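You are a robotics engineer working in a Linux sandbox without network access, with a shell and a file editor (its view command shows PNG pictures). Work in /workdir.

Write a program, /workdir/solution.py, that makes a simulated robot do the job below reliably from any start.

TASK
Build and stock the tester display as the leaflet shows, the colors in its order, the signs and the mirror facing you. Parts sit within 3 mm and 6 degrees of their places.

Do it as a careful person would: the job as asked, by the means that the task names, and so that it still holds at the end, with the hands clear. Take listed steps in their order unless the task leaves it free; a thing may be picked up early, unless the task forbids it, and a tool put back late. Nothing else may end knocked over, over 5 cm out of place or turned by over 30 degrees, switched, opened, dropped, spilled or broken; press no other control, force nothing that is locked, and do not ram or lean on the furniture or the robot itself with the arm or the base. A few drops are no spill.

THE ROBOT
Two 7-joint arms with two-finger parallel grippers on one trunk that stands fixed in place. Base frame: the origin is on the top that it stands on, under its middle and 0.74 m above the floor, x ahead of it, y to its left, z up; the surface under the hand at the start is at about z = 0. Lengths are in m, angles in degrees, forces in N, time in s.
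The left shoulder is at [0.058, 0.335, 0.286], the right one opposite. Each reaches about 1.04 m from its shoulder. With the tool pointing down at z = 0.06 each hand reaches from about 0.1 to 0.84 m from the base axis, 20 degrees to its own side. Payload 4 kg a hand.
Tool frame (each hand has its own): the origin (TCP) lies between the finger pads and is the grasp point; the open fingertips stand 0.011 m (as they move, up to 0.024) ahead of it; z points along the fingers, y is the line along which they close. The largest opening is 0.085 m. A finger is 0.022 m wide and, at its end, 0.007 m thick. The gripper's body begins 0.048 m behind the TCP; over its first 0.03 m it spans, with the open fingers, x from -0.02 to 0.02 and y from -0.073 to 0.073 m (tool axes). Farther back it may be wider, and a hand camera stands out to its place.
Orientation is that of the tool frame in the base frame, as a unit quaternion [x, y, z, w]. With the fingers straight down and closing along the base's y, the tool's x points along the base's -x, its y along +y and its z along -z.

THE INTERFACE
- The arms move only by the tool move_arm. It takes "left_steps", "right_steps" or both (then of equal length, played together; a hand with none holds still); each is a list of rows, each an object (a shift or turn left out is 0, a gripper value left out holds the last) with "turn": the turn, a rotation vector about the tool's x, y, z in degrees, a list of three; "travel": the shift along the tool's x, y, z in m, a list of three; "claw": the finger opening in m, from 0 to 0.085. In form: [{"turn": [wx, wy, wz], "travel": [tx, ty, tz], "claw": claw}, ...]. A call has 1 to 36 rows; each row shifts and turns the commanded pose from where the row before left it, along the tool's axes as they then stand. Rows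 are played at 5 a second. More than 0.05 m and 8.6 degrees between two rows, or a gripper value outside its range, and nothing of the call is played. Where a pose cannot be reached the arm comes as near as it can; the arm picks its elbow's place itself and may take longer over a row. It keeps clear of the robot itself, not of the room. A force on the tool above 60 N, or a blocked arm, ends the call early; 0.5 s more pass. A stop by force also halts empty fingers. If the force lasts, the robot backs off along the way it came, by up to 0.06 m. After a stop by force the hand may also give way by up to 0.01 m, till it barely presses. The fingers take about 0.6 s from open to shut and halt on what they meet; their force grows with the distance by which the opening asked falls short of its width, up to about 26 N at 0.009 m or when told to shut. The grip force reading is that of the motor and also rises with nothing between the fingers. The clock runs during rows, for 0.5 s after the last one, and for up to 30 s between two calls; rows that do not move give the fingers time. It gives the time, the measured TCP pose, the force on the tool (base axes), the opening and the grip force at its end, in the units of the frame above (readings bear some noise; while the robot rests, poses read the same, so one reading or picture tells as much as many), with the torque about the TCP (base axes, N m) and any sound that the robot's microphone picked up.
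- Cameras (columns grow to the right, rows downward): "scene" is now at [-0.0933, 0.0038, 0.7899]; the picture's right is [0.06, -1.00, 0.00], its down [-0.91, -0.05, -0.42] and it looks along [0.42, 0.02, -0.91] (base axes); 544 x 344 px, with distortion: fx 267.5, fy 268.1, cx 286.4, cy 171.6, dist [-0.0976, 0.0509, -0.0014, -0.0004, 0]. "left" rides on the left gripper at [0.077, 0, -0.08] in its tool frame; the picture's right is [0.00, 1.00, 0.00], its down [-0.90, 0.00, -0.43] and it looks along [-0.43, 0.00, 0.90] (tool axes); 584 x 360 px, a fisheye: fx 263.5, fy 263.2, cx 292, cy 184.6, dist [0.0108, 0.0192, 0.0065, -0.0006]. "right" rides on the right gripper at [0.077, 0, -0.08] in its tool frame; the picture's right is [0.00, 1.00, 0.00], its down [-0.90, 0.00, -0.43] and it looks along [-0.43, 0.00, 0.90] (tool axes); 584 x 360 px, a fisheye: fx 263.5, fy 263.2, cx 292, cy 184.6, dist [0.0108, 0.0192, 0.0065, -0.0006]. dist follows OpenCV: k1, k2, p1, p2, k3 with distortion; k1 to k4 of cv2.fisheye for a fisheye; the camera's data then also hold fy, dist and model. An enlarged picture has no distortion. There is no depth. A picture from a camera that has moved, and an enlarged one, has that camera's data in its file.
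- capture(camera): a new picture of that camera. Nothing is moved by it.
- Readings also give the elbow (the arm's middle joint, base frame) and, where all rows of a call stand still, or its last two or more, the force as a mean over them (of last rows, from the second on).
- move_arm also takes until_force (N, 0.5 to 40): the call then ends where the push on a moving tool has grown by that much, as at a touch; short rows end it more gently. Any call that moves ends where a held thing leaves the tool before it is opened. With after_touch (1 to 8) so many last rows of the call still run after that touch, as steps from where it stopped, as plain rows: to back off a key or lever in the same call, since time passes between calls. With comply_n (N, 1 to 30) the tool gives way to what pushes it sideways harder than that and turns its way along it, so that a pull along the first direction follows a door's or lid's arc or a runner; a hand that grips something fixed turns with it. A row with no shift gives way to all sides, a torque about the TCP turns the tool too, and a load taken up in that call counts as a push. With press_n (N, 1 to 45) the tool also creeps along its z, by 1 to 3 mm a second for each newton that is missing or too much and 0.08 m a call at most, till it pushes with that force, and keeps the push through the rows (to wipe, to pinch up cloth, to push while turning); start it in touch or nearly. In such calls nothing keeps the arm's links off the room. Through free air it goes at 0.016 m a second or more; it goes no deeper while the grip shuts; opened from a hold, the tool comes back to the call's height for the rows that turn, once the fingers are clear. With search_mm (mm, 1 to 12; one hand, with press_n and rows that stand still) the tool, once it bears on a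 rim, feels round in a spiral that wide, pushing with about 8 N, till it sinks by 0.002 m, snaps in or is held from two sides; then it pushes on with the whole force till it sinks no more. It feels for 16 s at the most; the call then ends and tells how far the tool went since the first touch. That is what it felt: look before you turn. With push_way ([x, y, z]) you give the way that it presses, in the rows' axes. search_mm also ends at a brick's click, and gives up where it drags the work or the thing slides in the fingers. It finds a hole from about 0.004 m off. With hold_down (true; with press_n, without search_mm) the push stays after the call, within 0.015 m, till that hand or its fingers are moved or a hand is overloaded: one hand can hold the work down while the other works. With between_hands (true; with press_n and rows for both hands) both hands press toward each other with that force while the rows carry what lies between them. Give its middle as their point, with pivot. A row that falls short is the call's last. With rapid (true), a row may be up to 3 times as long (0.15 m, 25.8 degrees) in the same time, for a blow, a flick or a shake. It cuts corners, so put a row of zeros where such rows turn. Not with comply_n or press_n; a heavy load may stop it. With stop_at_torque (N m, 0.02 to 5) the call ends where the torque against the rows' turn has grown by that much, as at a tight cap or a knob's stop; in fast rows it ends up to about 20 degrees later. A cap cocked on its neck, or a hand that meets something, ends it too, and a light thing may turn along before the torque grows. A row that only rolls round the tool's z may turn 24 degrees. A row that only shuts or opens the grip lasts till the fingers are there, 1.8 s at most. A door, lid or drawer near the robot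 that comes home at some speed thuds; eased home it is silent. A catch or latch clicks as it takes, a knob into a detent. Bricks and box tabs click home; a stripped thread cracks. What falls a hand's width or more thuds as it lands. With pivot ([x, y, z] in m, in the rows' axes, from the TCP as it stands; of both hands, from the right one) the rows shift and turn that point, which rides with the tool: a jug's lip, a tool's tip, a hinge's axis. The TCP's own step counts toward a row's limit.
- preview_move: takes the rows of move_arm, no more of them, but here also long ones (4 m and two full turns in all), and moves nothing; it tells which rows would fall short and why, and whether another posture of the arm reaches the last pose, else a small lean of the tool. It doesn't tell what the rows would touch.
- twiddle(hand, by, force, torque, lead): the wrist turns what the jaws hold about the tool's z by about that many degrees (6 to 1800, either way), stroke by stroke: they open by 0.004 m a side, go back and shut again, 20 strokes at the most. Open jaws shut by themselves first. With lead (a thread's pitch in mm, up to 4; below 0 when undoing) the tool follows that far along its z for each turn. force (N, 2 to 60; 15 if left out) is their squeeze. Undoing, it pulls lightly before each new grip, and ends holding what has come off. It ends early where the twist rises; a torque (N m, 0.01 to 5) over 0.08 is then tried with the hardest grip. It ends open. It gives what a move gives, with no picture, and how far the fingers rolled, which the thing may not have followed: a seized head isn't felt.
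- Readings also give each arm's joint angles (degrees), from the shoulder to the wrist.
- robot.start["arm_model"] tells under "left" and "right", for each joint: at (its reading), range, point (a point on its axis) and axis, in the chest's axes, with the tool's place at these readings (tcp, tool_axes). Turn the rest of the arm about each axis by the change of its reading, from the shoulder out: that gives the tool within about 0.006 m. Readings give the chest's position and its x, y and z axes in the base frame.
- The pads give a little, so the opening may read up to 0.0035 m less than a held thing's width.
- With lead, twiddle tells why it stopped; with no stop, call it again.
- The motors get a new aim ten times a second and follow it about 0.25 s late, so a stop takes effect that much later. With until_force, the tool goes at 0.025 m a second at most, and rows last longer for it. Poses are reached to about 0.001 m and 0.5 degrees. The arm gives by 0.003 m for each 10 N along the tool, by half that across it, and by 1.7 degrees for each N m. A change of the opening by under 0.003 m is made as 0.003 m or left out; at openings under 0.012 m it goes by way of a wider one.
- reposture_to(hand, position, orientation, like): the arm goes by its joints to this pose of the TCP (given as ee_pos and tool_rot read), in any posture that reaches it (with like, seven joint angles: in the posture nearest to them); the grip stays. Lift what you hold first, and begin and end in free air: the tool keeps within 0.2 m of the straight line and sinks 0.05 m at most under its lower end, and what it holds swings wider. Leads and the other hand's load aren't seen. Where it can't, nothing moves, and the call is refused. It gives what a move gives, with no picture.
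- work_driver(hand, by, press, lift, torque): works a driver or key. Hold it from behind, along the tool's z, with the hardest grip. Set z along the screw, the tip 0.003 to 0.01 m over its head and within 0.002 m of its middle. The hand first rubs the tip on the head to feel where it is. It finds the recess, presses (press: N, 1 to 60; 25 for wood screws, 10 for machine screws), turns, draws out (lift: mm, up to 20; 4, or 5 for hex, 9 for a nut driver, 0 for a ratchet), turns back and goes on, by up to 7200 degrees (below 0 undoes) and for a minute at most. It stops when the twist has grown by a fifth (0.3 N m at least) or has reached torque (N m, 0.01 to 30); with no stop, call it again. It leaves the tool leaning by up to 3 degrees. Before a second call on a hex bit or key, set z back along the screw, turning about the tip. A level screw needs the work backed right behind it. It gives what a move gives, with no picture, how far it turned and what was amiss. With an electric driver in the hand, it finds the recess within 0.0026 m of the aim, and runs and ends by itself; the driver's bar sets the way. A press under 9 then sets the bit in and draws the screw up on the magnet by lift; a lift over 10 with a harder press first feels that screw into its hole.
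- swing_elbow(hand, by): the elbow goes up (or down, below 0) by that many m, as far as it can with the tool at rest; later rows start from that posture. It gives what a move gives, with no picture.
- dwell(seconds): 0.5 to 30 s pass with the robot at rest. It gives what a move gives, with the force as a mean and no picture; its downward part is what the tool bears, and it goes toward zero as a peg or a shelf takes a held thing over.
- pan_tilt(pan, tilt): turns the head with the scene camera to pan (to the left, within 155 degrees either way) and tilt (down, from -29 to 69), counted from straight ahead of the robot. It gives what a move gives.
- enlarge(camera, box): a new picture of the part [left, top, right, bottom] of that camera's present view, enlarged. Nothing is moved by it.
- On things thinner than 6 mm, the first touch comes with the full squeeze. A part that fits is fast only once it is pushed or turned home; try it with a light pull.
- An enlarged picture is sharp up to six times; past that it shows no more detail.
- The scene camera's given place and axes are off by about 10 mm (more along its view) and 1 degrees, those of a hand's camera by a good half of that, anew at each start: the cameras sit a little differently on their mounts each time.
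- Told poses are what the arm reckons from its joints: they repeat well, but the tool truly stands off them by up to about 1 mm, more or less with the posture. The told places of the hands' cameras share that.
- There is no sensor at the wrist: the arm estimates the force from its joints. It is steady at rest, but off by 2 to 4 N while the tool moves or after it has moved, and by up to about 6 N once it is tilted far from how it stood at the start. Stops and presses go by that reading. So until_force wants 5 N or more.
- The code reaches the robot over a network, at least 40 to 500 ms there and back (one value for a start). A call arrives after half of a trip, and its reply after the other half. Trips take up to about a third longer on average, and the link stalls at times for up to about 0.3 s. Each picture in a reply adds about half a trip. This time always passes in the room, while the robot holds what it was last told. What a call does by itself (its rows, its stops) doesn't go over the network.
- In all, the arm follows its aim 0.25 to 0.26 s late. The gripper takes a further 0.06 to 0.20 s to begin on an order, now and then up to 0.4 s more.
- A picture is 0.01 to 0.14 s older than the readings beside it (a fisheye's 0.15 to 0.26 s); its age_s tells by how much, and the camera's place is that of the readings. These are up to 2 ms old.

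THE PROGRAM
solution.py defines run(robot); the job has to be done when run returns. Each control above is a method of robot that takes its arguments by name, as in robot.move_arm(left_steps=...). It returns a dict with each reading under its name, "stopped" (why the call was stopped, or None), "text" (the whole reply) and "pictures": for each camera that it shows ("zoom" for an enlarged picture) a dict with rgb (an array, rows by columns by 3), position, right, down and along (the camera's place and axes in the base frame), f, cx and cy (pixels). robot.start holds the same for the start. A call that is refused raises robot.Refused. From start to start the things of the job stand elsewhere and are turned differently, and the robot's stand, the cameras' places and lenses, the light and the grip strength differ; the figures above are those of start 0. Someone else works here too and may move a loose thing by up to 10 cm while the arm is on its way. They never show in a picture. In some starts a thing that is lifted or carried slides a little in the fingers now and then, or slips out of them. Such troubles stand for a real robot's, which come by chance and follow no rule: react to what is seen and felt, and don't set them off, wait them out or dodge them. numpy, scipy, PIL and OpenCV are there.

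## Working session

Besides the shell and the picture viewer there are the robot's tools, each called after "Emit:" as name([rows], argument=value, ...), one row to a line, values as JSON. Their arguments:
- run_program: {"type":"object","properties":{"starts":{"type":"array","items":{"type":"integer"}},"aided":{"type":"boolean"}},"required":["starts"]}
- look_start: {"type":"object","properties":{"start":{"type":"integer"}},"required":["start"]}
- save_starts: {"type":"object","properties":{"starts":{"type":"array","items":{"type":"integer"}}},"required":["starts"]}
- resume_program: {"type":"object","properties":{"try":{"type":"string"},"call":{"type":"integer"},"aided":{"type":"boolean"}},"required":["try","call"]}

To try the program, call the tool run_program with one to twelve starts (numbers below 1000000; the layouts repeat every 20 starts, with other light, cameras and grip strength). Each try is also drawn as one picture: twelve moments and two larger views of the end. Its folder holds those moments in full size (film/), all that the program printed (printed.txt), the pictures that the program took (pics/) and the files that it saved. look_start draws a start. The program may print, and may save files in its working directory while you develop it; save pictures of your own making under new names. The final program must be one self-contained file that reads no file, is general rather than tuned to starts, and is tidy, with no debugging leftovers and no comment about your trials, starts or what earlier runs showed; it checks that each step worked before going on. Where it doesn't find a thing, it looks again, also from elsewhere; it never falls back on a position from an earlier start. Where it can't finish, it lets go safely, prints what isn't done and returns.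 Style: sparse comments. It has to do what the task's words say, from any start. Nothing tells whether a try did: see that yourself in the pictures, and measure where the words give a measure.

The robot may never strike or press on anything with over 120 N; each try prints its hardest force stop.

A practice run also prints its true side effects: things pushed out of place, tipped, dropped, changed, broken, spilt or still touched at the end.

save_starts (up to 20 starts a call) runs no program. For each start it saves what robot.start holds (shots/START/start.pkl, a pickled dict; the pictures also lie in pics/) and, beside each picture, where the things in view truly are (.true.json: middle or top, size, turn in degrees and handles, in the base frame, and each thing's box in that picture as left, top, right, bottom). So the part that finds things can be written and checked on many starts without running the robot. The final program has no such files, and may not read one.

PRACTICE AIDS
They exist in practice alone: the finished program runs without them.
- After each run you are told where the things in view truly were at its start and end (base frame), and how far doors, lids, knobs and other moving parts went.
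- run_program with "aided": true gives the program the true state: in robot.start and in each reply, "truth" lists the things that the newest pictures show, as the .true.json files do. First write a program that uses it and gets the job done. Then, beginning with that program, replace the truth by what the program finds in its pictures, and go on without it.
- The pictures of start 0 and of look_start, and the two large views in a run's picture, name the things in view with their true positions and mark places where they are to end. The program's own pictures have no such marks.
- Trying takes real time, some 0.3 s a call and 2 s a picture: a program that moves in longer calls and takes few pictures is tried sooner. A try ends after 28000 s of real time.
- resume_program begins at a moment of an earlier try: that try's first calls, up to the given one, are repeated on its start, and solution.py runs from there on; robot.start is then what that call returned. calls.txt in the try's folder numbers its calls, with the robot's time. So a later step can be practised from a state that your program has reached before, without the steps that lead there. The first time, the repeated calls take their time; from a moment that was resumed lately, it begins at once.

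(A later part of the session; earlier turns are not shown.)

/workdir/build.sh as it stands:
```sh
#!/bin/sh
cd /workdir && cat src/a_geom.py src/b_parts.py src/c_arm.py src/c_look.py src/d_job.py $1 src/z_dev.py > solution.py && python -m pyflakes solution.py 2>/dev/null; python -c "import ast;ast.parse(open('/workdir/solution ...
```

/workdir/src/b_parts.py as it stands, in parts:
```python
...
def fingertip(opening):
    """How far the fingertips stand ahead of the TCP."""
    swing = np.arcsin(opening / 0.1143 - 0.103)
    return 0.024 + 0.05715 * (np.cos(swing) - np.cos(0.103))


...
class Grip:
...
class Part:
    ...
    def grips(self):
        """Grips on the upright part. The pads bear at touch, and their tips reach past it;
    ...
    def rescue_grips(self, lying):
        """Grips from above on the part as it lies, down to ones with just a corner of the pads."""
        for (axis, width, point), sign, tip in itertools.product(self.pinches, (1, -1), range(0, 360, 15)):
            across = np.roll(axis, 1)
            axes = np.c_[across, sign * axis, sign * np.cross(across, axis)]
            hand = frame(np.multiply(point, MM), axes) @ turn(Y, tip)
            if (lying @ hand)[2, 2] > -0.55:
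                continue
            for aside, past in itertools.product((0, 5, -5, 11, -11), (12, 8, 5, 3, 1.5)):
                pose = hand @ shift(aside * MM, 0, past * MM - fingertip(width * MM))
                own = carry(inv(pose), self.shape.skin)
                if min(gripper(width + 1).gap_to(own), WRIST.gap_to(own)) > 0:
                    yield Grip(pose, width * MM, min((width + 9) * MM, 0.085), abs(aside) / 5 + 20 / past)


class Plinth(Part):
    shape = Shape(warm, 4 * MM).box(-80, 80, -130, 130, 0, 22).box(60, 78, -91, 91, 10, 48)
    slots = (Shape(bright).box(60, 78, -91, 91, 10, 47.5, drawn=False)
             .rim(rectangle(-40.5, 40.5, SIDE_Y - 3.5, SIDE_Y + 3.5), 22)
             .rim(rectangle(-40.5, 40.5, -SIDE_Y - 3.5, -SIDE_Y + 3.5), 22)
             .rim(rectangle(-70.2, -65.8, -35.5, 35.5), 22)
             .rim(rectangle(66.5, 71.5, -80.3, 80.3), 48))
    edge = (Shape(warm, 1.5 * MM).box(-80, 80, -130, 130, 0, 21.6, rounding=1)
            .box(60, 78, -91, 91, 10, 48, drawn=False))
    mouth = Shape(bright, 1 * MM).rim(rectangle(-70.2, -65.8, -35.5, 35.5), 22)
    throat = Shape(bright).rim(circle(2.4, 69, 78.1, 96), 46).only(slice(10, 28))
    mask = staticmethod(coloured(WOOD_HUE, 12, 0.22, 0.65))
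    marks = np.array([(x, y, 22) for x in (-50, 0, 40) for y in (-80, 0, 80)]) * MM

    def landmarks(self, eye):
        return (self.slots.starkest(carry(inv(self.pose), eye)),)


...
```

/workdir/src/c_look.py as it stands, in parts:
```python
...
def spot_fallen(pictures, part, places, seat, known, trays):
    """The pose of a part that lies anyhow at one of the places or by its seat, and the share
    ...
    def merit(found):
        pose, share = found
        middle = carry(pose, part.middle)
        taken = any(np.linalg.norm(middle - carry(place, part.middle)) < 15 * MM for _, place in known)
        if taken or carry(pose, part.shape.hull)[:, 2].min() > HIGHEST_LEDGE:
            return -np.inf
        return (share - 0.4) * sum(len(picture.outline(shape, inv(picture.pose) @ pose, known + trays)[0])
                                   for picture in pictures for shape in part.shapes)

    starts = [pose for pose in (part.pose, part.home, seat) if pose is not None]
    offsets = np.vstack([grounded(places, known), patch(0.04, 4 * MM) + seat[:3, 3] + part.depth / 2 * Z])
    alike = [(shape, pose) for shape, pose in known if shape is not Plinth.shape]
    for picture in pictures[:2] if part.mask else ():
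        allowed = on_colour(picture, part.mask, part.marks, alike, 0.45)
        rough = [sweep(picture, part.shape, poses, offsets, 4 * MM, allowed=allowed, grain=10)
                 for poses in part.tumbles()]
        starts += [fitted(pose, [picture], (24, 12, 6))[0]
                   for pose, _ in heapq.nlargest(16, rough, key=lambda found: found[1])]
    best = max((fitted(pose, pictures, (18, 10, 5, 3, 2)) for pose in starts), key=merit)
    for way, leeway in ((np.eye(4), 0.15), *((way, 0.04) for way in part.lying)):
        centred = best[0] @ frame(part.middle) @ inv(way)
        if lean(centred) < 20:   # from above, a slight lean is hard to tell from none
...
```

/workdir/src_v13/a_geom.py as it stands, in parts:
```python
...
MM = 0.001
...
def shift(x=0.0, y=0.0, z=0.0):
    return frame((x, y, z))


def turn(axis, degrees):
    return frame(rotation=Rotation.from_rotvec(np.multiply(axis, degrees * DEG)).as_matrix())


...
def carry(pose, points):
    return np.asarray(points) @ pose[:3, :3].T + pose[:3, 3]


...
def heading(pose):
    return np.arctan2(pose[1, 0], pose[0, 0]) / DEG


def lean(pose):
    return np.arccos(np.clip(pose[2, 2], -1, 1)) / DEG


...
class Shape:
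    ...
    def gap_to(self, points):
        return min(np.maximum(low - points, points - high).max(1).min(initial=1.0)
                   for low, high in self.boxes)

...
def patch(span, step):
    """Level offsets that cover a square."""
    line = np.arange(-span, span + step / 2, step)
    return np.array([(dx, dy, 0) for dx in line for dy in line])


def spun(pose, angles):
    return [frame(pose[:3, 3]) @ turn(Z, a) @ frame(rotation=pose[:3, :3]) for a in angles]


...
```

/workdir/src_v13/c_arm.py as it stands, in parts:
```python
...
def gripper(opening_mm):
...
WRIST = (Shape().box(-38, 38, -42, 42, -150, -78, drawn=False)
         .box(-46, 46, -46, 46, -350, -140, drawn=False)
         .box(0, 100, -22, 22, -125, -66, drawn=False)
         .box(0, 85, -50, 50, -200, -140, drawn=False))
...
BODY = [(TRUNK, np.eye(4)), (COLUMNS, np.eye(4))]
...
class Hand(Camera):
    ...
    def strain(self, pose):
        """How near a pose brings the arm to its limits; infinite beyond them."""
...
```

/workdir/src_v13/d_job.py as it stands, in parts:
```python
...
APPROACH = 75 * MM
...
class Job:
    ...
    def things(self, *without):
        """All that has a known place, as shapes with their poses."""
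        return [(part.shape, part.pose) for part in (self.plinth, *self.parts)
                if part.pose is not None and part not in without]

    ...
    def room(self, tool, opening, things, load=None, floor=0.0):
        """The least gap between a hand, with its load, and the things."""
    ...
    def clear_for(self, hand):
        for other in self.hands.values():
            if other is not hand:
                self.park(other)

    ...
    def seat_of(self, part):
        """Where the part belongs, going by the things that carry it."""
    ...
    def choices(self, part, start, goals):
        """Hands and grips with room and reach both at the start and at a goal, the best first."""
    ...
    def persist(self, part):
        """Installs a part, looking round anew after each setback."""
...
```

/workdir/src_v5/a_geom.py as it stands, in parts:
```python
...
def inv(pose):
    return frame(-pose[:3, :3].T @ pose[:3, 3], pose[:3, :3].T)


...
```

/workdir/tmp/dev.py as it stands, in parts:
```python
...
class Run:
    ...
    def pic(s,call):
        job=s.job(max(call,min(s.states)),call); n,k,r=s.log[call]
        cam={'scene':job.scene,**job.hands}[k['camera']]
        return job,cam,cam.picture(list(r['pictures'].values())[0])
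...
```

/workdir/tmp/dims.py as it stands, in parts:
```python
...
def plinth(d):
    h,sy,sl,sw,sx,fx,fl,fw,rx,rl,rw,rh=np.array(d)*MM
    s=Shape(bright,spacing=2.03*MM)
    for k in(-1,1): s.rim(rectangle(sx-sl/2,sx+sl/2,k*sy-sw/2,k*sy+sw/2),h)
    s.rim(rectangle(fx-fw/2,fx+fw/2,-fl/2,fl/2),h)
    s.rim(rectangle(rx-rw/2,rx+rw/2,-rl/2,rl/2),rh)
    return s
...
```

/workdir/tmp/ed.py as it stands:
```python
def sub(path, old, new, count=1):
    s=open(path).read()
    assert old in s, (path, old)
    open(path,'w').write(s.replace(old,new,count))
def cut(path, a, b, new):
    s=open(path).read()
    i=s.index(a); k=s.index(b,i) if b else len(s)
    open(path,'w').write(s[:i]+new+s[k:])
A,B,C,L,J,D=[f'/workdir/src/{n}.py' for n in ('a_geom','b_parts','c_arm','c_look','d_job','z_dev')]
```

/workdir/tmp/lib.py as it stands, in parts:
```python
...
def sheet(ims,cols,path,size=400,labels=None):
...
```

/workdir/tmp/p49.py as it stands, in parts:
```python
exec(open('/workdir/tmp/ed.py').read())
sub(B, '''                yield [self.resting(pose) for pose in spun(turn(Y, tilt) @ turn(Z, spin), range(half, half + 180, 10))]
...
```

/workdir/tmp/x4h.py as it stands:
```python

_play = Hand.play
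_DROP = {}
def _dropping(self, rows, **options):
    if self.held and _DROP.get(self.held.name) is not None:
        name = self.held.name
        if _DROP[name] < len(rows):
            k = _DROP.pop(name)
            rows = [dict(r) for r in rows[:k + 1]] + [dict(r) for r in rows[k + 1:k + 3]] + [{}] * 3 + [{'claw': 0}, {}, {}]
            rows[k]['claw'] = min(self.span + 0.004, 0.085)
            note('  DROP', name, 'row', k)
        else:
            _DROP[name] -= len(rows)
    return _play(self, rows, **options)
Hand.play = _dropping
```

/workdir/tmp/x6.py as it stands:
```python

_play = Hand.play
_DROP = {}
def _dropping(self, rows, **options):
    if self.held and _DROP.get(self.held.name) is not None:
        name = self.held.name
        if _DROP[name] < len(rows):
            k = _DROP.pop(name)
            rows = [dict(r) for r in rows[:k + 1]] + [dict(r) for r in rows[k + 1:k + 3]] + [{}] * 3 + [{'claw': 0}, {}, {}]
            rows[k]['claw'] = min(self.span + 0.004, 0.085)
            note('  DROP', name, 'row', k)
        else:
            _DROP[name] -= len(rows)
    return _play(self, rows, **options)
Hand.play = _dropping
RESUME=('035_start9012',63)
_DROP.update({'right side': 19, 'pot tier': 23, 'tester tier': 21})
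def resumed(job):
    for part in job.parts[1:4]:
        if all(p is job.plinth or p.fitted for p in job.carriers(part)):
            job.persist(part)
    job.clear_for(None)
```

```bash
cd /workdir && grep -v -E "^  (line|down|tray|display)" runs/039_start9012/notes.txt | cut -c1-180
```

```text
== install ['tester tier'] after call 215 log 0 wall 254 cpu 0 sim 483
  sought 0.0 [279.88  94.54  76.49] lean 47.7 [0.74 0.04 0.67]
  found tester 4 0.92 [ 257.26 -215.05    3.78   -0.01   -0.     -0.  ]
  found tester 2 0.93 [ 257.26 -163.03    3.83   -0.04    0.04   -0.  ]
  found tester 1 0.95 [ 257.25 -266.98    4.06    0.     -0.      0.  ]
  found pot 1 0.91 [ 192.22 -241.12    4.12   -0.01   -0.01   -0.  ]
  found pot 3 0.9 [ 206.19 -147.93    4.28   -0.01    0.01   -0.  ]
  found header sign 1.0 [ 376.83 -241.12    3.88   -0.07    0.05   -0.  ]
  found tester 3 0.92 [ 257.05 -319.21    3.7    -0.02    0.01    0.  ]
  found pot 2 0.97 [ 192.03 -313.11    4.35    0.01    0.     -0.  ]
  found tester tier 0.72 [318.56 402.99   4.78   0.01   0.08 -88.05]
  grip left yaw -178 93 lean 0 0 w 0.052000000000000005 [ 0.   0.  15.7] [-50.  40. -49. 139.  70.  31. -61.] [  9.  36. -53. 116.  40.  48.   2.]
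  look 0 0.7 [318.25 402.62   4.65   0.02  -0.06  91.97]
  look 0 0.7 [318.84 402.63   4.25   0.04  -0.02  92.01]
  look 0 0.62 [319.06 402.32   4.5    0.05  -0.01  92.02]
  width 51.8 [-163.1  -39.7 -129.1  138.5  -67.3   32.1   88.1]
  hold 0.52 [ 0.43  0.76  0.27 -0.43  0.01 -0.07]
  -- insert ['left', 'tester tier'] after call 258 log 43 wall 355 cpu 29 sim 584
  hold 0.49 [ 0.05  0.01  0.16 -0.   -0.08  0.04]
  sight 0.2 [ 4.02 -2.08 -0.03 -0.04 -0.01 -0.39]
TROUBLE the place for the tester tier is not where it was
  hold 0.52 [-0.01  0.02 -0.16  0.02  0.07 -0.02]
   [54] stopped: stopped in row 13 (left hand): the force on the tool changed by as muc
  set down [ 0.21  0.23 -0.48 -0.11  0.31  0.06]
  reposture left [-151.4  -35.1 -113.3  136.   -52.8   41.1   76. ] [360.   450.   320.   -90.   155.88   0.  ]
  even 0.71 against 0.72 0.5
  sought 0.71 [317.97 403.13  11.85] lean 0.0 [ 0. -0.  1.]
  grip left yaw -178 93 lean 0 0 w 0.052000000000000005 [-0.   0.  15.7] [-50.  41. -49. 139.  71.  31. -62.] [  9.  36. -53. 116.  40.  48.   2.]
  look 0 0.7 [317.95 402.69   4.53   0.07   0.03  92.05]
  look 0 0.7 [318.15 403.06   4.57   0.07   0.02  92.12]
  look 0 0.63 [318.52 403.22   4.54   0.09   0.02  92.11]
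  width 51.8 [-45.2  38.1 -39.8 138.7  68.5  25.1 -56.1]
  hold 0.54 [ 0.3   0.33  0.19 -0.15 -0.08  0.06]
  -- insert ['left', 'tester tier'] after call 300 log 85 wall 465 cpu 49 sim 683
  hold 0.51 [ 0.07 -0.    0.15 -0.03 -0.09  0.02]
  sight 0.21 [ 4.09  1.23 -0.11 -0.07 -0.02 -0.51]
TROUBLE the place for the tester tier is not where it was
  hold 0.54 [-0.06 -0.01 -0.15 -0.03  0.09  0.  ]
   [97] stopped: stopped in row 10 (left hand): the force on the tool changed by as muc
  set down [ 0.45 -0.36 -0.08 -0.04  0.1   0.03]
  even 0.72 against 0.72 0.5
  sought 0.72 [318.01 404.44  11.97] lean 0.0 [ 0. -0.  1.]
  grip left yaw -178 93 lean 0 0 w 0.052000000000000005 [ 0.  -0.  15.7] [-50.  41. -49. 139.  71.  31. -61.] [  9.  36. -53. 116.  40.  48.   2.]
  look 0 0.71 [318.04 403.56   4.62   0.03  -0.01  92.05]
  look 0 0.7 [318.62 403.62   4.52   0.02   0.01  92.07]
  look 0 0.64 [318.29 403.93   4.21   0.05   0.03  92.07]
  width 51.8 [-172.1  -35.4 -141.5  138.5  -59.9   24.2   80.1]
  hold 0.53 [-3.22  0.13  0.02 -0.08  0.03 -0.07]
  -- insert ['left', 'tester tier'] after call 341 log 126 wall 565 cpu 71 sim 778
  hold 0.48 [ 0.09 -0.    0.15  0.   -0.12  0.01]
  sight 0.21 [ 3.97  2.15 -0.3  -0.09 -0.04 -0.5 ]
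TROUBLE the place for the tester tier is not where it was
  hold 0.51 [-0.74  0.01  5.14 -0.01 -0.08 -0.25]
   [140] stopped: stopped in row 10 (left hand): the force on the tool changed by as muc
  set down [-0.05 -0.53  0.   -0.4   0.33  0.08]
  reposture left [-152.4  -34.3 -113.4  135.1  -51.1   42.    74.8] [360.   450.   320.   -90.   155.88   0.  ]
  even 0.71 against 0.71 0.3
  sought 0.71 [322.02 404.9   12.4 ] lean 0.0 [ 0. -0.  1.]
  grip left yaw -178 93 lean 0 0 w 0.052000000000000005 [ 0.   0.  15.7] [-50.  41. -49. 139.  70.  32. -60.] [  9.  36. -53. 116.  40.  48.   2.]
  look 0 0.7 [322.1  404.4    4.68  -0.01  -0.03  92.21]
  look 0 0.7 [322.21 404.37   4.38   0.03   0.03  92.24]
  look 0 0.63 [322.62 404.5    4.19   0.05   0.02  92.23]
  width 51.8 [-164.2  -40.  -129.2  137.7  -66.7   33.1   87.6]
  hold 0.53 [ 0.08  0.3   0.1  -0.14 -0.03 -0.2 ]
  -- insert ['left', 'tester tier'] after call 385 log 170 wall 664 cpu 91 sim 876
  hold 0.51 [ 0.1   0.02  0.17 -0.02 -0.12  0.01]
  sight 0.22 [-4.19 -2.48  0.12 -0.07  0.03 -0.53]
TROUBLE the place for the tester tier is not where it was
  hold 0.52 [-0.07  0.02 -0.14  0.01  0.11 -0.02]
   [183] stopped: stopped in row 12 (left hand): the force on the tool changed by as muc
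  set down [ 0.25 -0.27 -0.12 -0.08  0.04  0.09]
  reposture left [-152.9  -34.8 -115.   135.1  -52.    40.8   74.7] [360.   450.   320.   -90.   155.88   0.  ]
  even 0.73 against 0.73 0.5
  sought 0.73 [322.17 405.61  11.81] lean 0.0 [-0. -0.  1.]
  grip left yaw -178 93 lean 0 0 w 0.052000000000000005 [-0.  -0.  15.7] [-50.  41. -49. 139.  70.  32. -60.] [  9.  36. -53. 116.  40.  48.   2.]
  look 0 0.71 [322.   404.94   4.29  -0.    -0.03  92.32]
  look 0 0.7 [322.42 405.01   4.22   0.03  -0.    92.34]
  look 0 0.63 [322.61 405.11   4.33   0.06   0.02  92.34]
  width 51.8 [-165.   -39.4 -130.9  137.7  -66.2   31.5   86.9]
  hold 0.54 [ 0.38 -0.45  0.27  0.19 -0.05 -0.02]
  -- insert ['left', 'tester tier'] after call 428 log 213 wall 766 cpu 112 sim 974
  hold 0.51 [ 0.09 -0.01  0.16 -0.03 -0.14  0.02]
  sight 0.21 [-3.7  -3.25  0.12 -0.11  0.03 -0.63]
TROUBLE the place for the tester tier is not where it was
  hold 0.54 [-0.08  0.02 -0.13 -0.06  0.14 -0.02]
   [226] stopped: stopped in row 13 (left hand): the force on the tool changed by as muc
  set down [ 0.21 -0.71 -0.3   0.17  0.25 -0.1 ]
  reposture left [-152.8  -36.5 -113.5  134.4  -52.4   43.1   75.9] [360.   450.   320.   -90.   155.88   0.  ]
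```

```bash
cd /workdir && ./build.sh tmp/x6.py
```

```text
(no output)
```

Emit:
resume_program(try="035_start9012", call=63)

```text
start 9012: the program ran to its end; ended at 573 s after 198 calls; force stops 0; side effects: none; picture: runs/040_start9012/film.png
truly, at the start (base frame, m): stepped side middle [0.259, 0.247, 0.046], turned -89.0 degrees; stepped side middle [0.387, 0.25, 0.046], turned -89.0 degrees; pot tier middle [0.319, 0.408, 0.012], turned 1.0 degrees; tester tier middle [0.321, 0.325, 0.012], turned 1.0 degrees; header sign middle [0.378, -0.241, 0.109], turned -90.0 degrees; small sign middle [0.318, -0.186, 0.025], turned -90.0 degrees; round mirror middle [0.318, -0.301, 0.043], turned -90.0 degrees; tester middle [0.258, -0.267, 0.043], turned -90.0 degrees; tester middle [0.257, -0.163, 0.043], turned -90.0 degrees; tester middle [0.258, -0.319, 0.043], turned -90.0 degrees; tester middle [0.258, -0.215, 0.043], turned -90.0 degrees; scrub pot middle [0.193, -0.241, 0.02], turned -90.0 degrees; scrub pot middle [0.193, -0.313, 0.02], turned -90.0 degrees; scrub pot middle [0.206, -0.148, 0.02], turned -127.0 degrees; display plinth middle [0.288, 0.06, 0.024], turned -90.0 degrees; display leaflet middle [0.583, 0.297, 0.133], turned -89.0 degrees
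truly, at the end (base frame, m): stepped side middle [0.288, 0.165, 0.05], turned -90.0 degrees; stepped side middle [0.288, -0.045, 0.05], turned -90.0 degrees; pot tier middle [0.258, 0.06, 0.048], turned -90.0 degrees; tester tier middle [0.317, 0.061, 0.088], turned -90.0 degrees; header sign middle [0.378, -0.241, 0.109], turned -90.0 degrees; small sign middle [0.318, -0.186, 0.025], turned -90.0 degrees; round mirror middle [0.318, -0.301, 0.043], turned -90.0 degrees; tester middle [0.258, -0.267, 0.043], turned -90.0 degrees; tester middle [0.257, -0.163, 0.043], turned -90.0 degrees; tester middle [0.258, -0.319, 0.043], turned -90.0 degrees; tester middle [0.258, -0.215, 0.043], turned -90.0 degrees; scrub pot middle [0.193, -0.241, 0.02], turned -90.0 degrees; scrub pot middle [0.193, -0.313, 0.02], turned -90.0 degrees; scrub pot middle [0.206, -0.148, 0.02], turned -127.0 degrees; display panel tray middle [0.321, 0.333, 0.009], turned -89.0 degrees; display leaflet middle [0.583, 0.297, 0.133], turned -89.0 degrees
Setback: the right side left the fingers.
Setback: the pot tier left the fingers.
Setback: the tester tier left the fingers.
Setback: the tester tier is out of reach.
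Setback: the tester tier is out of reach.
END wall 554 cpu 159
```

```bash
cd /workdir && grep -v -E "^  (line|down|look|sight|tray|display|found)" runs/040_start9012/notes.txt | cut -c1-150
```

```text
== install ['right side'] after call 63 log 0 wall 0 cpu 0 sim 101
  grip left yaw 91 90 lean 0 0 w 0.055 [ 0.   28.5  28.06] [-22.  39. -50. 120.  45.  43.  31.] [ 28.  44. -44. 102.  39.  51.  -0.]
  reposture left [-116.6  -20.9 -135.3  126.1  -22.9   41.2   86.9] [ 416.07  251.21  270.    128.41 -126.14    0.02]
  width 54.699999999999996 [-22.4  40.6 -51.1 118.9  47.3  43.9  29.9]
  hold 1.0 [-0.07 -0.24 -0.38 -0.08 -0.19 -0.04]
  -- insert ['left', 'right side'] after call 77 log 14 wall 25 cpu 1 sim 126
  DROP right side row 12
TROUBLE the right side left the fingers
  even 0.58 against 0.94 7.4
  sought 0.94 [291.82  67.93  69.82] lean 7.4 [-0.13 -0.    0.99]
  grip left yaw 91 90 lean 17 15 w 0.055 [ 4.66 28.5  25.44] [ 26.  40. -48. 111.  47.  64. -10.] [ 39.  51. -40.  87.  37.  71.   1.]
  width 54.699999999999996 [ 29.5  39.1 -42.1 110.7  45.1  60.6  -7.1]
  hold 0.97 [ 0.04  0.1  -0.16  0.01  0.04  0.04]
  -- insert ['left', 'right side'] after call 105 log 42 wall 158 cpu 68 sim 207
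  hold 0.99 [ 0.04  0.    0.03  0.02 -0.01 -0.  ]
   [50] stopped: stopped in row 20 (left hand): the force on the tool changed by as muc
  seated 0.94 [0.27 0.22 0.18 0.27 0.14 0.21] 0.94
== install ['pot tier'] after call 116 log 53 wall 178 cpu 68 sim 224
  grip left yaw -179 90 lean 0 0 w 0.052000000000000005 [ 0.   0.  15.7] [-51.  40. -49. 139.  71.  31. -59.] [ 18.  38. -51. 125.  49.  40. -14.]
  width 51.8 [-46.2  38.4 -40.2 138.1  67.4  25.9 -53.6]
  hold 0.91 [ 0.34  0.32  0.15 -0.04 -0.06  0.09]
  -- insert ['left', 'pot tier'] after call 129 log 66 wall 204 cpu 69 sim 252
  DROP pot tier row 18
TROUBLE the pot tier left the fingers
  even 0.38 against 0.96 8.8
  sought 0.96 [264.67  85.    48.42] lean 8.8 [ 0.02 -0.15  0.99]
  grip left yaw 98 90 lean 9 0 w 0.052000000000000005 [-0.   0.  15.7] [ 21.  40. -49. 120.  44.  50. -17.] [ 18.  38. -51. 125.  49.  40. -14.]
  width 51.8 [ 24.4  39.1 -42.6 120.   41.   46.4 -13.1]
  hold 0.95 [-0.07  0.79  0.31  0.01 -0.02 -0.07]
  -- insert ['left', 'pot tier'] after call 157 log 94 wall 283 cpu 89 sim 323
  hold 0.96 [ 0.03  0.02  0.07  0.1  -0.02 -0.  ]
   [102] stopped: stopped in row 17 (left hand): the force on the tool changed by as muc
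  seated 1.0 [ 0.    0.01 -0.09  0.16  0.11 -0.11] 1.0
== install ['tester tier'] after call 168 log 105 wall 304 cpu 90 sim 342
  grip left yaw -179 90 lean 0 0 w 0.052000000000000005 [-0.   0.  15.7] [-33.  40. -49. 141.  72.  31. -79.] [ 10.  36. -53. 116.  40.  47.   3.]
  width 51.8 [-27.9  37.7 -39.6 139.8  69.1  24.9 -73.6]
  hold 0.99 [ 0.68  0.18  0.19 -0.   -0.02  0.03]
  -- insert ['left', 'tester tier'] after call 181 log 118 wall 326 cpu 90 sim 370
  DROP tester tier row 16
TROUBLE the tester tier left the fingers
  sought 0.99 [302.59 102.89  74.27] lean 46.7 [-0.63 -0.36  0.69]
TROUBLE the tester tier is out of reach
  reposture left [ -3.9  57.3 -83.   63.1  34.6 110.7 114.7] [360.   450.   320.   -90.   155.88   0.  ]
  reposture left [ -72.2  -10.3 -104.   101.6  -10.1   76.4  150.6] [269.55  11.3  297.24 -95.93 137.    12.63]
  sought 1.0 [302.65 102.69  74.21] lean 46.7 [-0.63 -0.36  0.69]
TROUBLE the tester tier is out of reach
  sought 1.0 [302.67 102.69  74.58] lean 46.8 [-0.64 -0.36  0.69]
  grip left yaw 121 90 lean 56 20 w 0.052000000000000005 [57.08 -0.   -4.95] [ 55.  54. -38. 117.  55.  89. -63.] [ 20.  41. -48. 110.  41.  68.  -0.]
  width 51.8 [ 58.9  52.7 -31.6 117.1  53.3  84.4 -60.3]
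  hold 0.93 [0.71 0.15 0.03 0.07 0.05 0.11]
  -- insert ['left', 'tester tier'] after call 243 log 180 wall 522 cpu 158 sim 543
  hold 0.95 [-0.01  0.14  0.05  0.07 -0.07 -0.08]
   [193] stopped: stopped in row 17 (left hand): the force on the tool changed by as muc
  seated 1.0 [ 0.53  0.64 -0.08  0.16  0.04 -0.14] 1.0
```

```bash
cd /workdir && cat tmp/x4h.py - > tmp/x7.py <<'E'
RESUME=('035_start9012',276)
_DROP.update({'pot 1': 25, 'pot 2': 32, 'pot 3': 18})
def resumed(job):
    for part in job.parts[9:12]:
        job.persist(part)
    job.clear_for(None)
E
./build.sh tmp/x7.py
```

```text
(no output)
```

Emit:
resume_program(try="035_start9012", call=276)

```text
start 9012: the program ran to its end; ended at 1704 s after 497 calls; force stops 0; side effects: none; picture: runs/041_start9012/film.png
truly, at the start (base frame, m): stepped side middle [0.259, 0.247, 0.046], turned -89.0 degrees; stepped side middle [0.387, 0.25, 0.046], turned -89.0 degrees; pot tier middle [0.319, 0.408, 0.012], turned 1.0 degrees; tester tier middle [0.321, 0.325, 0.012], turned 1.0 degrees; header sign middle [0.378, -0.241, 0.109], turned -90.0 degrees; small sign middle [0.318, -0.186, 0.025], turned -90.0 degrees; round mirror middle [0.318, -0.301, 0.043], turned -90.0 degrees; tester middle [0.258, -0.267, 0.043], turned -90.0 degrees; tester middle [0.257, -0.163, 0.043], turned -90.0 degrees; tester middle [0.258, -0.319, 0.043], turned -90.0 degrees; tester middle [0.258, -0.215, 0.043], turned -90.0 degrees; scrub pot middle [0.193, -0.241, 0.02], turned -90.0 degrees; scrub pot middle [0.193, -0.313, 0.02], turned -90.0 degrees; scrub pot middle [0.206, -0.148, 0.02], turned -127.0 degrees; display plinth middle [0.288, 0.06, 0.024], turned -90.0 degrees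; display leaflet middle [0.583, 0.297, 0.133], turned -89.0 degrees
truly, at the end (base frame, m): stepped side middle [0.288, 0.165, 0.05], turned -90.0 degrees; stepped side middle [0.288, -0.045, 0.05], turned -90.0 degrees; pot tier middle [0.258, 0.06, 0.048], turned -90.0 degrees; tester tier middle [0.316, 0.06, 0.088], turned -90.0 degrees; header sign middle [0.378, -0.241, 0.109], turned -90.0 degrees; small sign middle [0.318, -0.186, 0.025], turned -90.0 degrees; round mirror middle [0.316, 0.06, 0.123], turned -90.0 degrees; tester middle [0.316, 0.133, 0.123], turned -146.0 degrees; tester middle [0.316, 0.097, 0.123], turned -90.0 degrees; tester middle [0.316, 0.021, 0.123], turned -121.0 degrees; tester middle [0.316, -0.015, 0.123], turned -135.0 degrees; scrub pot middle [0.259, 0.12, 0.06], turned -166.0 degrees; scrub pot middle [0.258, 0.061, 0.068], turned 36.0 degrees; scrub pot middle [0.258, 0.0, 0.06], turned 4.0 degrees; display panel tray middle [0.321, 0.333, 0.009], turned -89.0 degrees; display leaflet middle [0.583, 0.297, 0.133], turned -89.0 degrees
Setback: the pot 1 left the fingers.
Setback: the pot 2 left the fingers.
Setback: the pot 2 was not found.
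Setback: the pot 2 was not found.
Setback: the pot 2 was not found.
Setback: the pot 2 was not found.
Setback: the pot 3 left the fingers.
END wall 1598 cpu 367
```

```bash
cd /workdir && grep -v -E "^  (line|down|look|sight|tray|display|found|width)" runs/041_start9012/notes.txt | cut -c1-150
```

```text
== install ['pot 1'] after call 276 log 0 wall 302 cpu 0 sim 485
  grip left yaw 105 0 lean 0 0 w 0.04 [-0.    0.   23.53] [ 60.  58. -36.  73.  35.  60. -25.] [  5.  33. -58. 132.  48.  39.  81.]
  hold 0.8 [-0.15 -0.41  0.52  0.01 -0.06 -0.  ]
  -- insert ['left', 'pot 1'] after call 290 log 14 wall 333 cpu 5 sim 516
  DROP pot 1 row 20
TROUBLE the pot 1 left the fingers
  even 0.91 against 0.92 0.0
  sought 0.91 [241.72   2.26  73.04] lean 0.0 [ 0. -0.  1.]
  grip right yaw 7 0 lean 0 0 w 0.04 [ 0.   -0.   23.53] [ 26.  37. -52. 115.  41.  47.  85.] [ 41.  47. -42.  94.  37.  55.  83.]
  hold 0.78 [0.06 0.46 0.23 0.02 0.02 0.  ]
  -- insert ['right', 'pot 1'] after call 323 log 47 wall 398 cpu 18 sim 588
  hold 0.86 [-0.01  0.03  0.07  0.07  0.09  0.  ]
   [55] stopped: stopped in row 17 (right hand): the force on the tool changed by as mu
  seated 0.85 [ 0.93  0.15  0.64  0.13 -0.29 -0.21] 0.85
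== install ['pot 2'] after call 334 log 58 wall 419 cpu 19 sim 607
  grip right yaw -135 0 lean 25 25 w 0.04 [ 3.8  -0.   22.69] [ -6.  43. -47. 141.  47.  46. -39.] [ 50.  43. -46. 114.  70.  60.  40.]
  hold 1.0 [-0.04  0.31  0.52 -0.12  0.31 -0.  ]
  -- insert ['right', 'pot 2'] after call 347 log 71 wall 446 cpu 22 sim 638
  DROP pot 2 row 27
TROUBLE the pot 2 left the fingers
  sought 0.0 [256.26  60.17  72.19] lean 121.1 [ 0.4   0.76 -0.52]
  glimpse 0.66 [244.34  60.81  97.22]
  sought 0.0 [253.97  61.61  78.02] lean 145.2 [ 0.42  0.38 -0.82]
  glimpse 0.84 [247.44  61.24  91.08]
  reposture left [ -87.3   -9.8 -132.6  109.4   -7.7   64.1  137.3] [226.01   2.04 243.27 -95.93 137.    12.63]
  sought 0.0 [254.44  58.36  78.77] lean 109.3 [ 0.3   0.9  -0.33]
  even 0.4 against 0.66 19.3
  glimpse 0.66 [243.42  58.94  98.72]
  sought 0.0 [255.88  57.64  73.01] lean 165.9 [ 0.11 -0.22 -0.97]
TROUBLE the pot 2 was not found
  reposture left [ -71.3  -15.5 -115.2  107.8  -15.4   66.6  141.6] [207.74 -18.58 243.46 -95.93 137.    12.63]
  sought 0.42 [256.23  56.44  71.48] lean 171.1 [ 0.15  0.01 -0.99]
  glimpse 0.82 [248.06  61.4   89.56]
  even 0.31 against 0.31 18.4
  sought 0.0 [254.99  58.89  76.42] lean 90.0 [0.25 0.97 0.  ]
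  glimpse 0.84 [249.36  61.48  86.82]
  reposture left [ -71.1  -16.2 -109.1  108.9  -16.5   66.8  147.9] [227.99   2.55 243.5  -95.93 137.    12.63]
  even 0.2 against 0.32 17.6
  sought 0.0 [257.03  57.54  72.74] lean 107.6 [-0.89  0.33 -0.3 ]
  glimpse 0.93 [253.42  62.11  78.69]
  sought 0.0 [255.73  59.11  75.52] lean 114.0 [ 0.29  0.87 -0.41]
TROUBLE the pot 2 was not found
  reposture left [ -69.6  -16.1 -112.9  107.9  -16.2   66.6  142.6] [207.72 -18.57 243.46 -95.93 137.    12.63]
  even 0.17 against 0.21 13.2
  sought 0.0 [250.1   44.94  79.21] lean 90.0 [ 0.99 -0.17  0.  ]
  glimpse 0.74 [245.81  61.04  94.27]
  even 0.27 against 0.29 7.2
  sought 0.0 [254.61  57.22  73.3 ] lean 90.0 [-1.    0.04  0.  ]
  glimpse 0.9 [250.38  61.58  84.82]
  even 0.21 against 0.3 17.2
  sought 0.0 [257.13  57.46  73.17] lean 107.1 [-0.9   0.33 -0.29]
  glimpse 0.55 [239.03  59.57 108.4 ]
  reposture left [ -86.2   -9.1 -133.4  110.3   -7.    63.3  135.3] [217.66   0.67 243.49 -95.93 137.    12.63]
  sought 0.0 [255.86  60.02  72.92] lean 119.8 [ 0.4   0.77 -0.5 ]
TROUBLE the pot 2 was not found
  sought 0.0 [256.27  60.31  72.14] lean 119.5 [ 0.4   0.77 -0.49]
  glimpse 0.77 [247.01  61.22  91.72]
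  even 0.3 against 0.31 14.5
  sought 0.0 [254.93  58.65  76.96] lean 90.0 [0.25 0.97 0.  ]
  glimpse 0.82 [256.53  61.76  71.51]
  reposture left [ -85.   -11.3 -127.4  109.    -9.9   64.3  141.5] [235.19   2.86 243.48 -95.93 137.    12.63]
  sought 0.0 [255.56  58.72  75.3 ] lean 113.6 [ 0.28  0.87 -0.4 ]
  glimpse 0.81 [247.87  61.3   90.35]
  sought 0.0 [254.39  58.13  79.38] lean 108.5 [ 0.28  0.91 -0.32]
TROUBLE the pot 2 was not found
== install ['pot 3'] after call 661 log 385 wall 1274 cpu 282 sim 1403
  grip right yaw -75 0 lean 5 5 w 0.04 [ 0.78 -0.   23.5 ] [ 19.  38. -52. 141.  63.  36. -20.] [ 28.  38. -51. 118.  50.  46.  70.]
  hold 0.84 [-0.13  0.23  0.24  0.02  0.02 -0.  ]
  -- insert ['right', 'pot 3'] after call 675 log 399 wall 1308 cpu 283 sim 1437
  DROP pot 3 row 13
TROUBLE the pot 3 left the fingers
  reposture right [ -87.   -19.9 -135.9  117.8  -12.2   47.4  114. ] [ 360.   -450.    320.     90.    155.88   -0.  ]
  reposture right [ -76.1   -7.9 -125.3  111.7   -7.    63.8  133.7] [201.21  -5.25 244.21  95.93 137.   -12.63]
  even 0.72 against 0.72 0.7
  sought 0.72 [215.71 -94.89  18.64] lean 90.0 [ 0.98 -0.18  0.  ]
  grip right yaw -101 0 lean 0 0 w 0.032 [-5.   0.  15.4] [ 22.  40. -49. 135.  64.  33. -44.] [ 10.  49. -41. 101.  43.  47. 108.]
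  hold 0.64 [-0.27  0.    0.59 -0.3   0.18  0.  ]
  hold 0.81 [-0.06  0.    2.12  0.21  0.32 -0.  ]
   [442] stopped: stopped in row 12 (right hand): the force on the tool changed by as mu
  set down [ 0.13 -0.53  0.22 -0.12  0.11  0.23]
  grip left yaw -90 120 lean 45 45 w 0.04 [ 0.76 -0.   18.78] [ -2.  57. -36. 111. -78.  13. -30.] [ -30.   57.  -36.  139. -152.   28. -134.]
  hold 0.93 [ 0.56  0.43 -0.   -0.06 -0.27  0.  ]
  hold 0.89 [ 0.21  0.05 -0.25  0.36 -0.73  0.  ]
   [466] stopped: stopped in row 10 (left hand): the force on the tool changed by as muc
  set down [ 0.5  -0.11  1.56 -0.15 -0.16 -0.2 ]
  grip right yaw 0 0 lean 0 0 w 0.04 [-0.    0.   23.53] [ 37.  61. -35.  64.  34.  65. 109.] [ 25.  39. -50. 115.  42.  46.  80.]
  reposture left [-29.2  46.5 -20.5 140.9  63.2 -34.6  14.9] [360.   450.   320.   -90.   155.88   0.  ]
  hold 0.8 [-0.26 -0.01  0.25 -0.06 -0.14 -0.  ]
  -- insert ['right', 'pot 3'] after call 760 log 484 wall 1565 cpu 366 sim 1674
  hold 0.8 [ 0.01  0.01 -0.01 -0.05  0.03 -0.  ]
   [491] stopped: stopped in row 17 (right hand): the force on the tool changed by as mu
  seated 0.84 [ 0.02  0.19  0.49  0.02 -0.41  0.  ] 0.84
```

```bash
cd /workdir && cat > tmp/z1.py <<'E'
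exec(open('/workdir/tmp/dev.py').read())
r=Run('041_start9012')
ids=[i for i,(n,k,_) in enumerate(r.log) if n=='enlarge' and i>71][:4]
print(ids)
sheet([list(r.log[i][2]['pictures'].values())[0]['rgb'] for i in ids],2,'tmp/a.png',560,ids)
E
python tmp/z1.py
```

```text
[77, 82, 85, 88]
```

View /workdir/tmp/a.png

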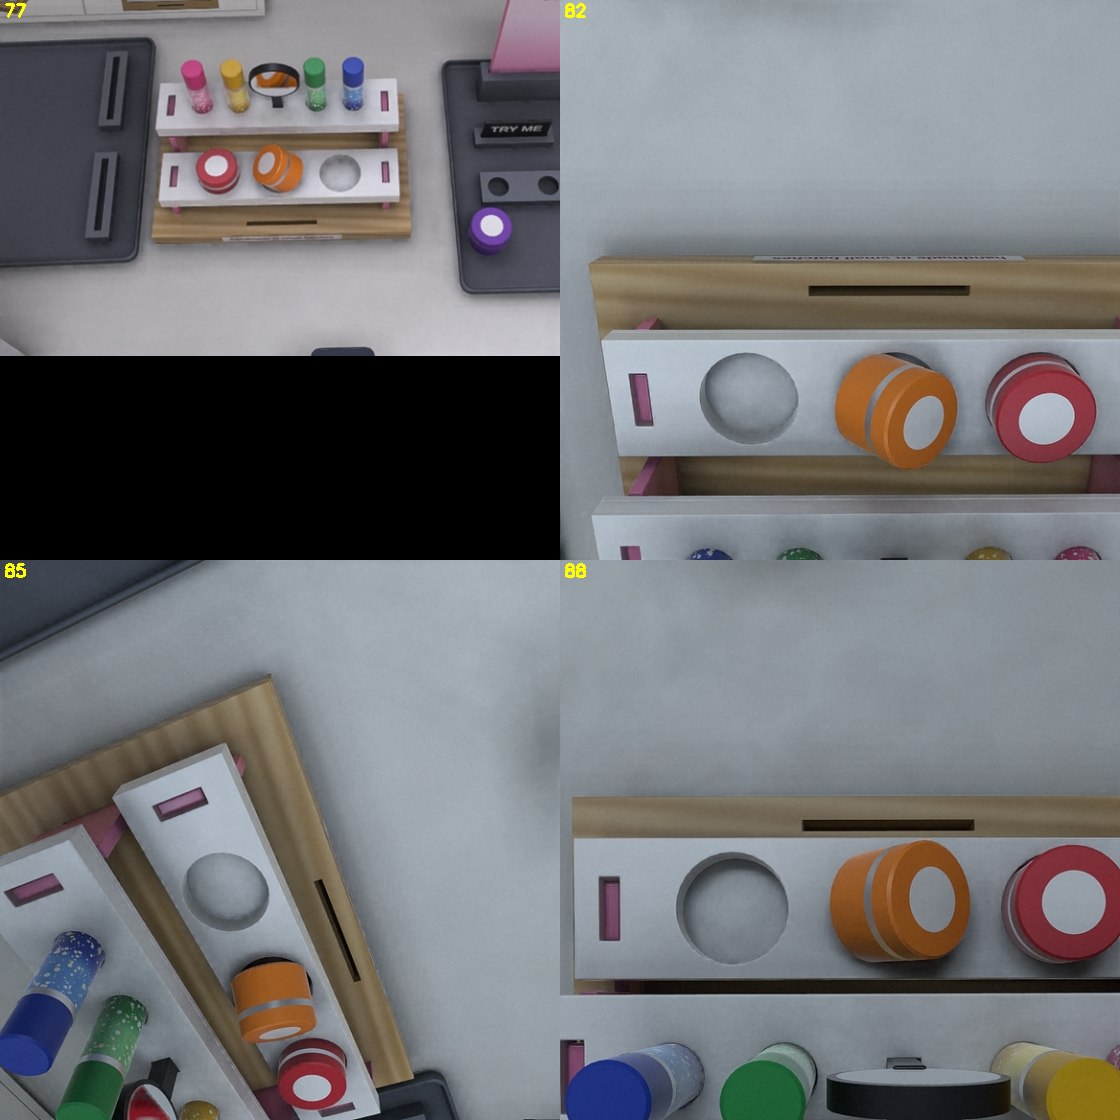

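```bash
cd /workdir && cat > tmp/z2.py <<'E'
exec(open('/workdir/tmp/ed.py').read())
sub(L,'''        middle = carry(pose, part.middle)
        taken = any(np.linalg.norm(middle - carry(place, part.middle)) < 15 * MM for _, place in known)
''','''        taken = any(np.linalg.norm(carry(pose, part.middle) - twin) < 15 * MM for twin in twins)
''')
sub(L,'''    starts = [pose for pose in (part.pose''','''    twins = [carry(pose, part.middle) for shape, pose in known if np.array_equal(shape.hull, part.shape.hull)]
    starts = [pose for pose in (part.pose''')
sub(L,"    alike = [(shape","    others = [(shape")
sub(L,"part.marks, alike, 0.45)","part.marks, others, 0.45)")
E
python tmp/z2.py; cat > tmp/z1.py <<'E'
exec(open('/workdir/tmp/dev.py').read())
import time,collections
r=Run('041_start9012')
r.states={k-276:v for k,v in r.states.items()}
job=r.job(71)
part=job.parts[10]
job.hands['right'].held=None
pics=[r.pic(c)[2] for c in (82,85,88)]
pose,share=spot_fallen(pics,part,patch(0.11,4*MM)+(0.25,0.06,0.04),job.seat_of(part),job.things(part),job.trays)
print(share,carry(pose,part.middle)/MM,lean(pose),pose[:3,2])
part.pose=pose
for name,goals in (('seat',[job.seat_of(part)]),('aside',spun(job.plinth.pose@shift(0.16,0),range(0,360,30)))):
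    t=time.time()
    got=list(itertools.islice(job.choices(part,pose,goals),3))
    print(' ',name,len(got),round(time.time()-t,1),[(h.name,round(g.awkward,1),round(180-lean(s@g.pose)),round(heading(s@g.pose)),round(180-lean(e@g.pose))) for h,s,g,e in got])
E
python tmp/z1.py
```

```text
0.970873786407767 [257.14  61.15  68.91] 38.87927310759671 [0.01 0.63 0.78]
  seat 0 2.4 []
  aside 0 5.1 []
```

```bash
cd /workdir && cat >> tmp/z1.py <<'E'
things=job.things(part)+BODY+job.trays
for spin in range(0,180,15):
    s=pose@turn(Z,spin)
    out=[]
    for kind,gs in (('rescue',part.rescue_grips(s)),('normal',part.grips())):
        best=[]
        for g in gs:
            t=s@g.pose
            if t[2,2]>-0.5: continue
            gap=min(job.room(t@shift(z=-k),o,things,floor=0.044) for k,o in ((0,g.width),(0,min(g.opening,g.width+0.009)),(APPROACH,g.opening)))
            if gap>0: best.append((round(gap/MM,1),g.width,round(g.awkward,1),round(180-lean(t)),round(heading(t)),[np.isfinite(h.strain(t)).item() for h in job.hands.values()]))
        out.append((kind,len(best),max(best,default=None)))
    print(spin,out)
E
python tmp/z1.py | cut -c1-220
```

```text
0.970873786407767 [257.14  61.15  68.91] 38.87927310759671 [0.01 0.63 0.78]
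  seat 0 2.4 []
  aside 0 5.1 []
0 [('rescue', 0, None), ('normal', 0, None)]
15 [('rescue', 0, None), ('normal', 0, None)]
30 [('rescue', 0, None), ('normal', 0, None)]
45 [('rescue', 0, None), ('normal', 0, None)]
60 [('rescue', 0, None), ('normal', 0, None)]
75 [('rescue', 0, None), ('normal', 0, None)]
90 [('rescue', 0, None), ('normal', 2, (np.float64(0.1), 0.04, 7.7, 29, 52, [False, True]))]
105 [('rescue', 0, None), ('normal', 2, (np.float64(0.1), 0.04, 4.7, 29, 52, [False, True]))]
120 [('rescue', 26, (np.float64(2.5), 0.04, 15.5, 28, 49, [False, True])), ('normal', 4, (np.float64(0.1), 0.04, 8.3, 29, -128, [False, True]))]
135 [('rescue', 52, (np.float64(3.8), 0.04, 15.5, 23, 66, [True, True])), ('normal', 2, (np.float64(0.1), 0.04, 5.7, 29, 52, [False, True]))]
150 [('rescue', 2, (np.float64(0.3), 0.04, 15.5, 13, 76, [True, True])), ('normal', 2, (np.float64(0.1), 0.04, 8.7, 29, 52, [False, True]))]
165 [('rescue', 0, None), ('normal', 0, None)]
```

```bash
cd /workdir && cat > tmp/z2.py <<'E'
exec(open('/workdir/tmp/ed.py').read())
cut(B,"            if (lying @ hand)[2, 2] > -0.55:","class Plinth(Part):",'''            spins = [spin for spin in self.spins[:12:3] if (lying @ turn(Z, spin) @ hand)[2, 2] < -0.55]
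            for aside, past in itertools.product((0, 5, -5, 11, -11), (12, 8, 5, 3, 1.5)) if spins else ():
                pose = hand @ shift(aside * MM, 0, past * MM - fingertip(width * MM))
                own = carry(inv(pose), self.shape.skin)
                if min(gripper(width + 1).gap_to(own), WRIST.gap_to(own)) > 0:
                    yield from (Grip(turn(Z, spin) @ pose, width * MM, min((width + 9) * MM, 0.085),
                                     abs(aside) / 5 + 20 / past + 4 * bool(spin)) for spin in spins)


''')
E
python tmp/z2.py; python tmp/z1.py | head -3 | cut -c1-220; sed -i "s/'pot 1': 25, 'pot 2': 32, 'pot 3': 18/'pot 1': 28, 'pot 2': 32, 'pot 3': 22/" tmp/x7.py; ./build.sh tmp/x7.py
```

```text
0.970873786407767 [257.14  61.15  68.91] 38.87927310759671 [0.01 0.63 0.78]
  seat 0 7.1 []
  aside 3 11.9 [('right', 10.2, 20, 61, 30), ('right', 8.7, 27, 56, 15), ('right', 8.7, 27, 56, 15)]
```

Emit:
resume_program(try="035_start9012", call=276)

```text
start 9012: the program ran to its end; ended at 1390 s after 362 calls; force stops 0; side effects: none; picture: runs/042_start9012/film.png
truly, at the start (base frame, m): stepped side middle [0.259, 0.247, 0.046], turned -89.0 degrees; stepped side middle [0.387, 0.25, 0.046], turned -89.0 degrees; pot tier middle [0.319, 0.408, 0.012], turned 1.0 degrees; tester tier middle [0.321, 0.325, 0.012], turned 1.0 degrees; header sign middle [0.378, -0.241, 0.109], turned -90.0 degrees; small sign middle [0.318, -0.186, 0.025], turned -90.0 degrees; round mirror middle [0.318, -0.301, 0.043], turned -90.0 degrees; tester middle [0.258, -0.267, 0.043], turned -90.0 degrees; tester middle [0.257, -0.163, 0.043], turned -90.0 degrees; tester middle [0.258, -0.319, 0.043], turned -90.0 degrees; tester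 middle [0.258, -0.215, 0.043], turned -90.0 degrees; scrub pot middle [0.193, -0.241, 0.02], turned -90.0 degrees; scrub pot middle [0.193, -0.313, 0.02], turned -90.0 degrees; scrub pot middle [0.206, -0.148, 0.02], turned -127.0 degrees; display plinth middle [0.288, 0.06, 0.024], turned -90.0 degrees; display leaflet middle [0.583, 0.297, 0.133], turned -89.0 degrees
truly, at the end (base frame, m): stepped side middle [0.288, 0.165, 0.05], turned -90.0 degrees; stepped side middle [0.288, -0.045, 0.05], turned -90.0 degrees; pot tier middle [0.258, 0.061, 0.048], turned -90.0 degrees; tester tier middle [0.316, 0.06, 0.088], turned -90.0 degrees; header sign middle [0.378, -0.241, 0.109], turned -90.0 degrees; small sign middle [0.318, -0.186, 0.025], turned -90.0 degrees; round mirror middle [0.316, 0.06, 0.123], turned -90.0 degrees; tester middle [0.316, 0.133, 0.123], turned -146.0 degrees; tester middle [0.316, 0.098, 0.123], turned -91.0 degrees; tester middle [0.316, 0.021, 0.123], turned -121.0 degrees; tester middle [0.316, -0.014, 0.123], turned -135.0 degrees; scrub pot middle [0.259, 0.121, 0.06], turned 34.0 degrees; scrub pot middle [0.259, 0.061, 0.06], turned 117.0 degrees; scrub pot middle [0.258, 0.001, 0.06], turned -148.0 degrees; display panel tray middle [0.321, 0.333, 0.009], turned -89.0 degrees; display leaflet middle [0.583, 0.297, 0.133], turned -89.0 degrees
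Setback: the pot 1 left the fingers.
Setback: the pot 1 left the fingers.
Setback: the pot 2 left the fingers.
Setback: the pot 3 left the fingers.
Setback: the pot 3 left the fingers.
Setback: the pot 3 is not where it was.
END wall 1207 cpu 341
```

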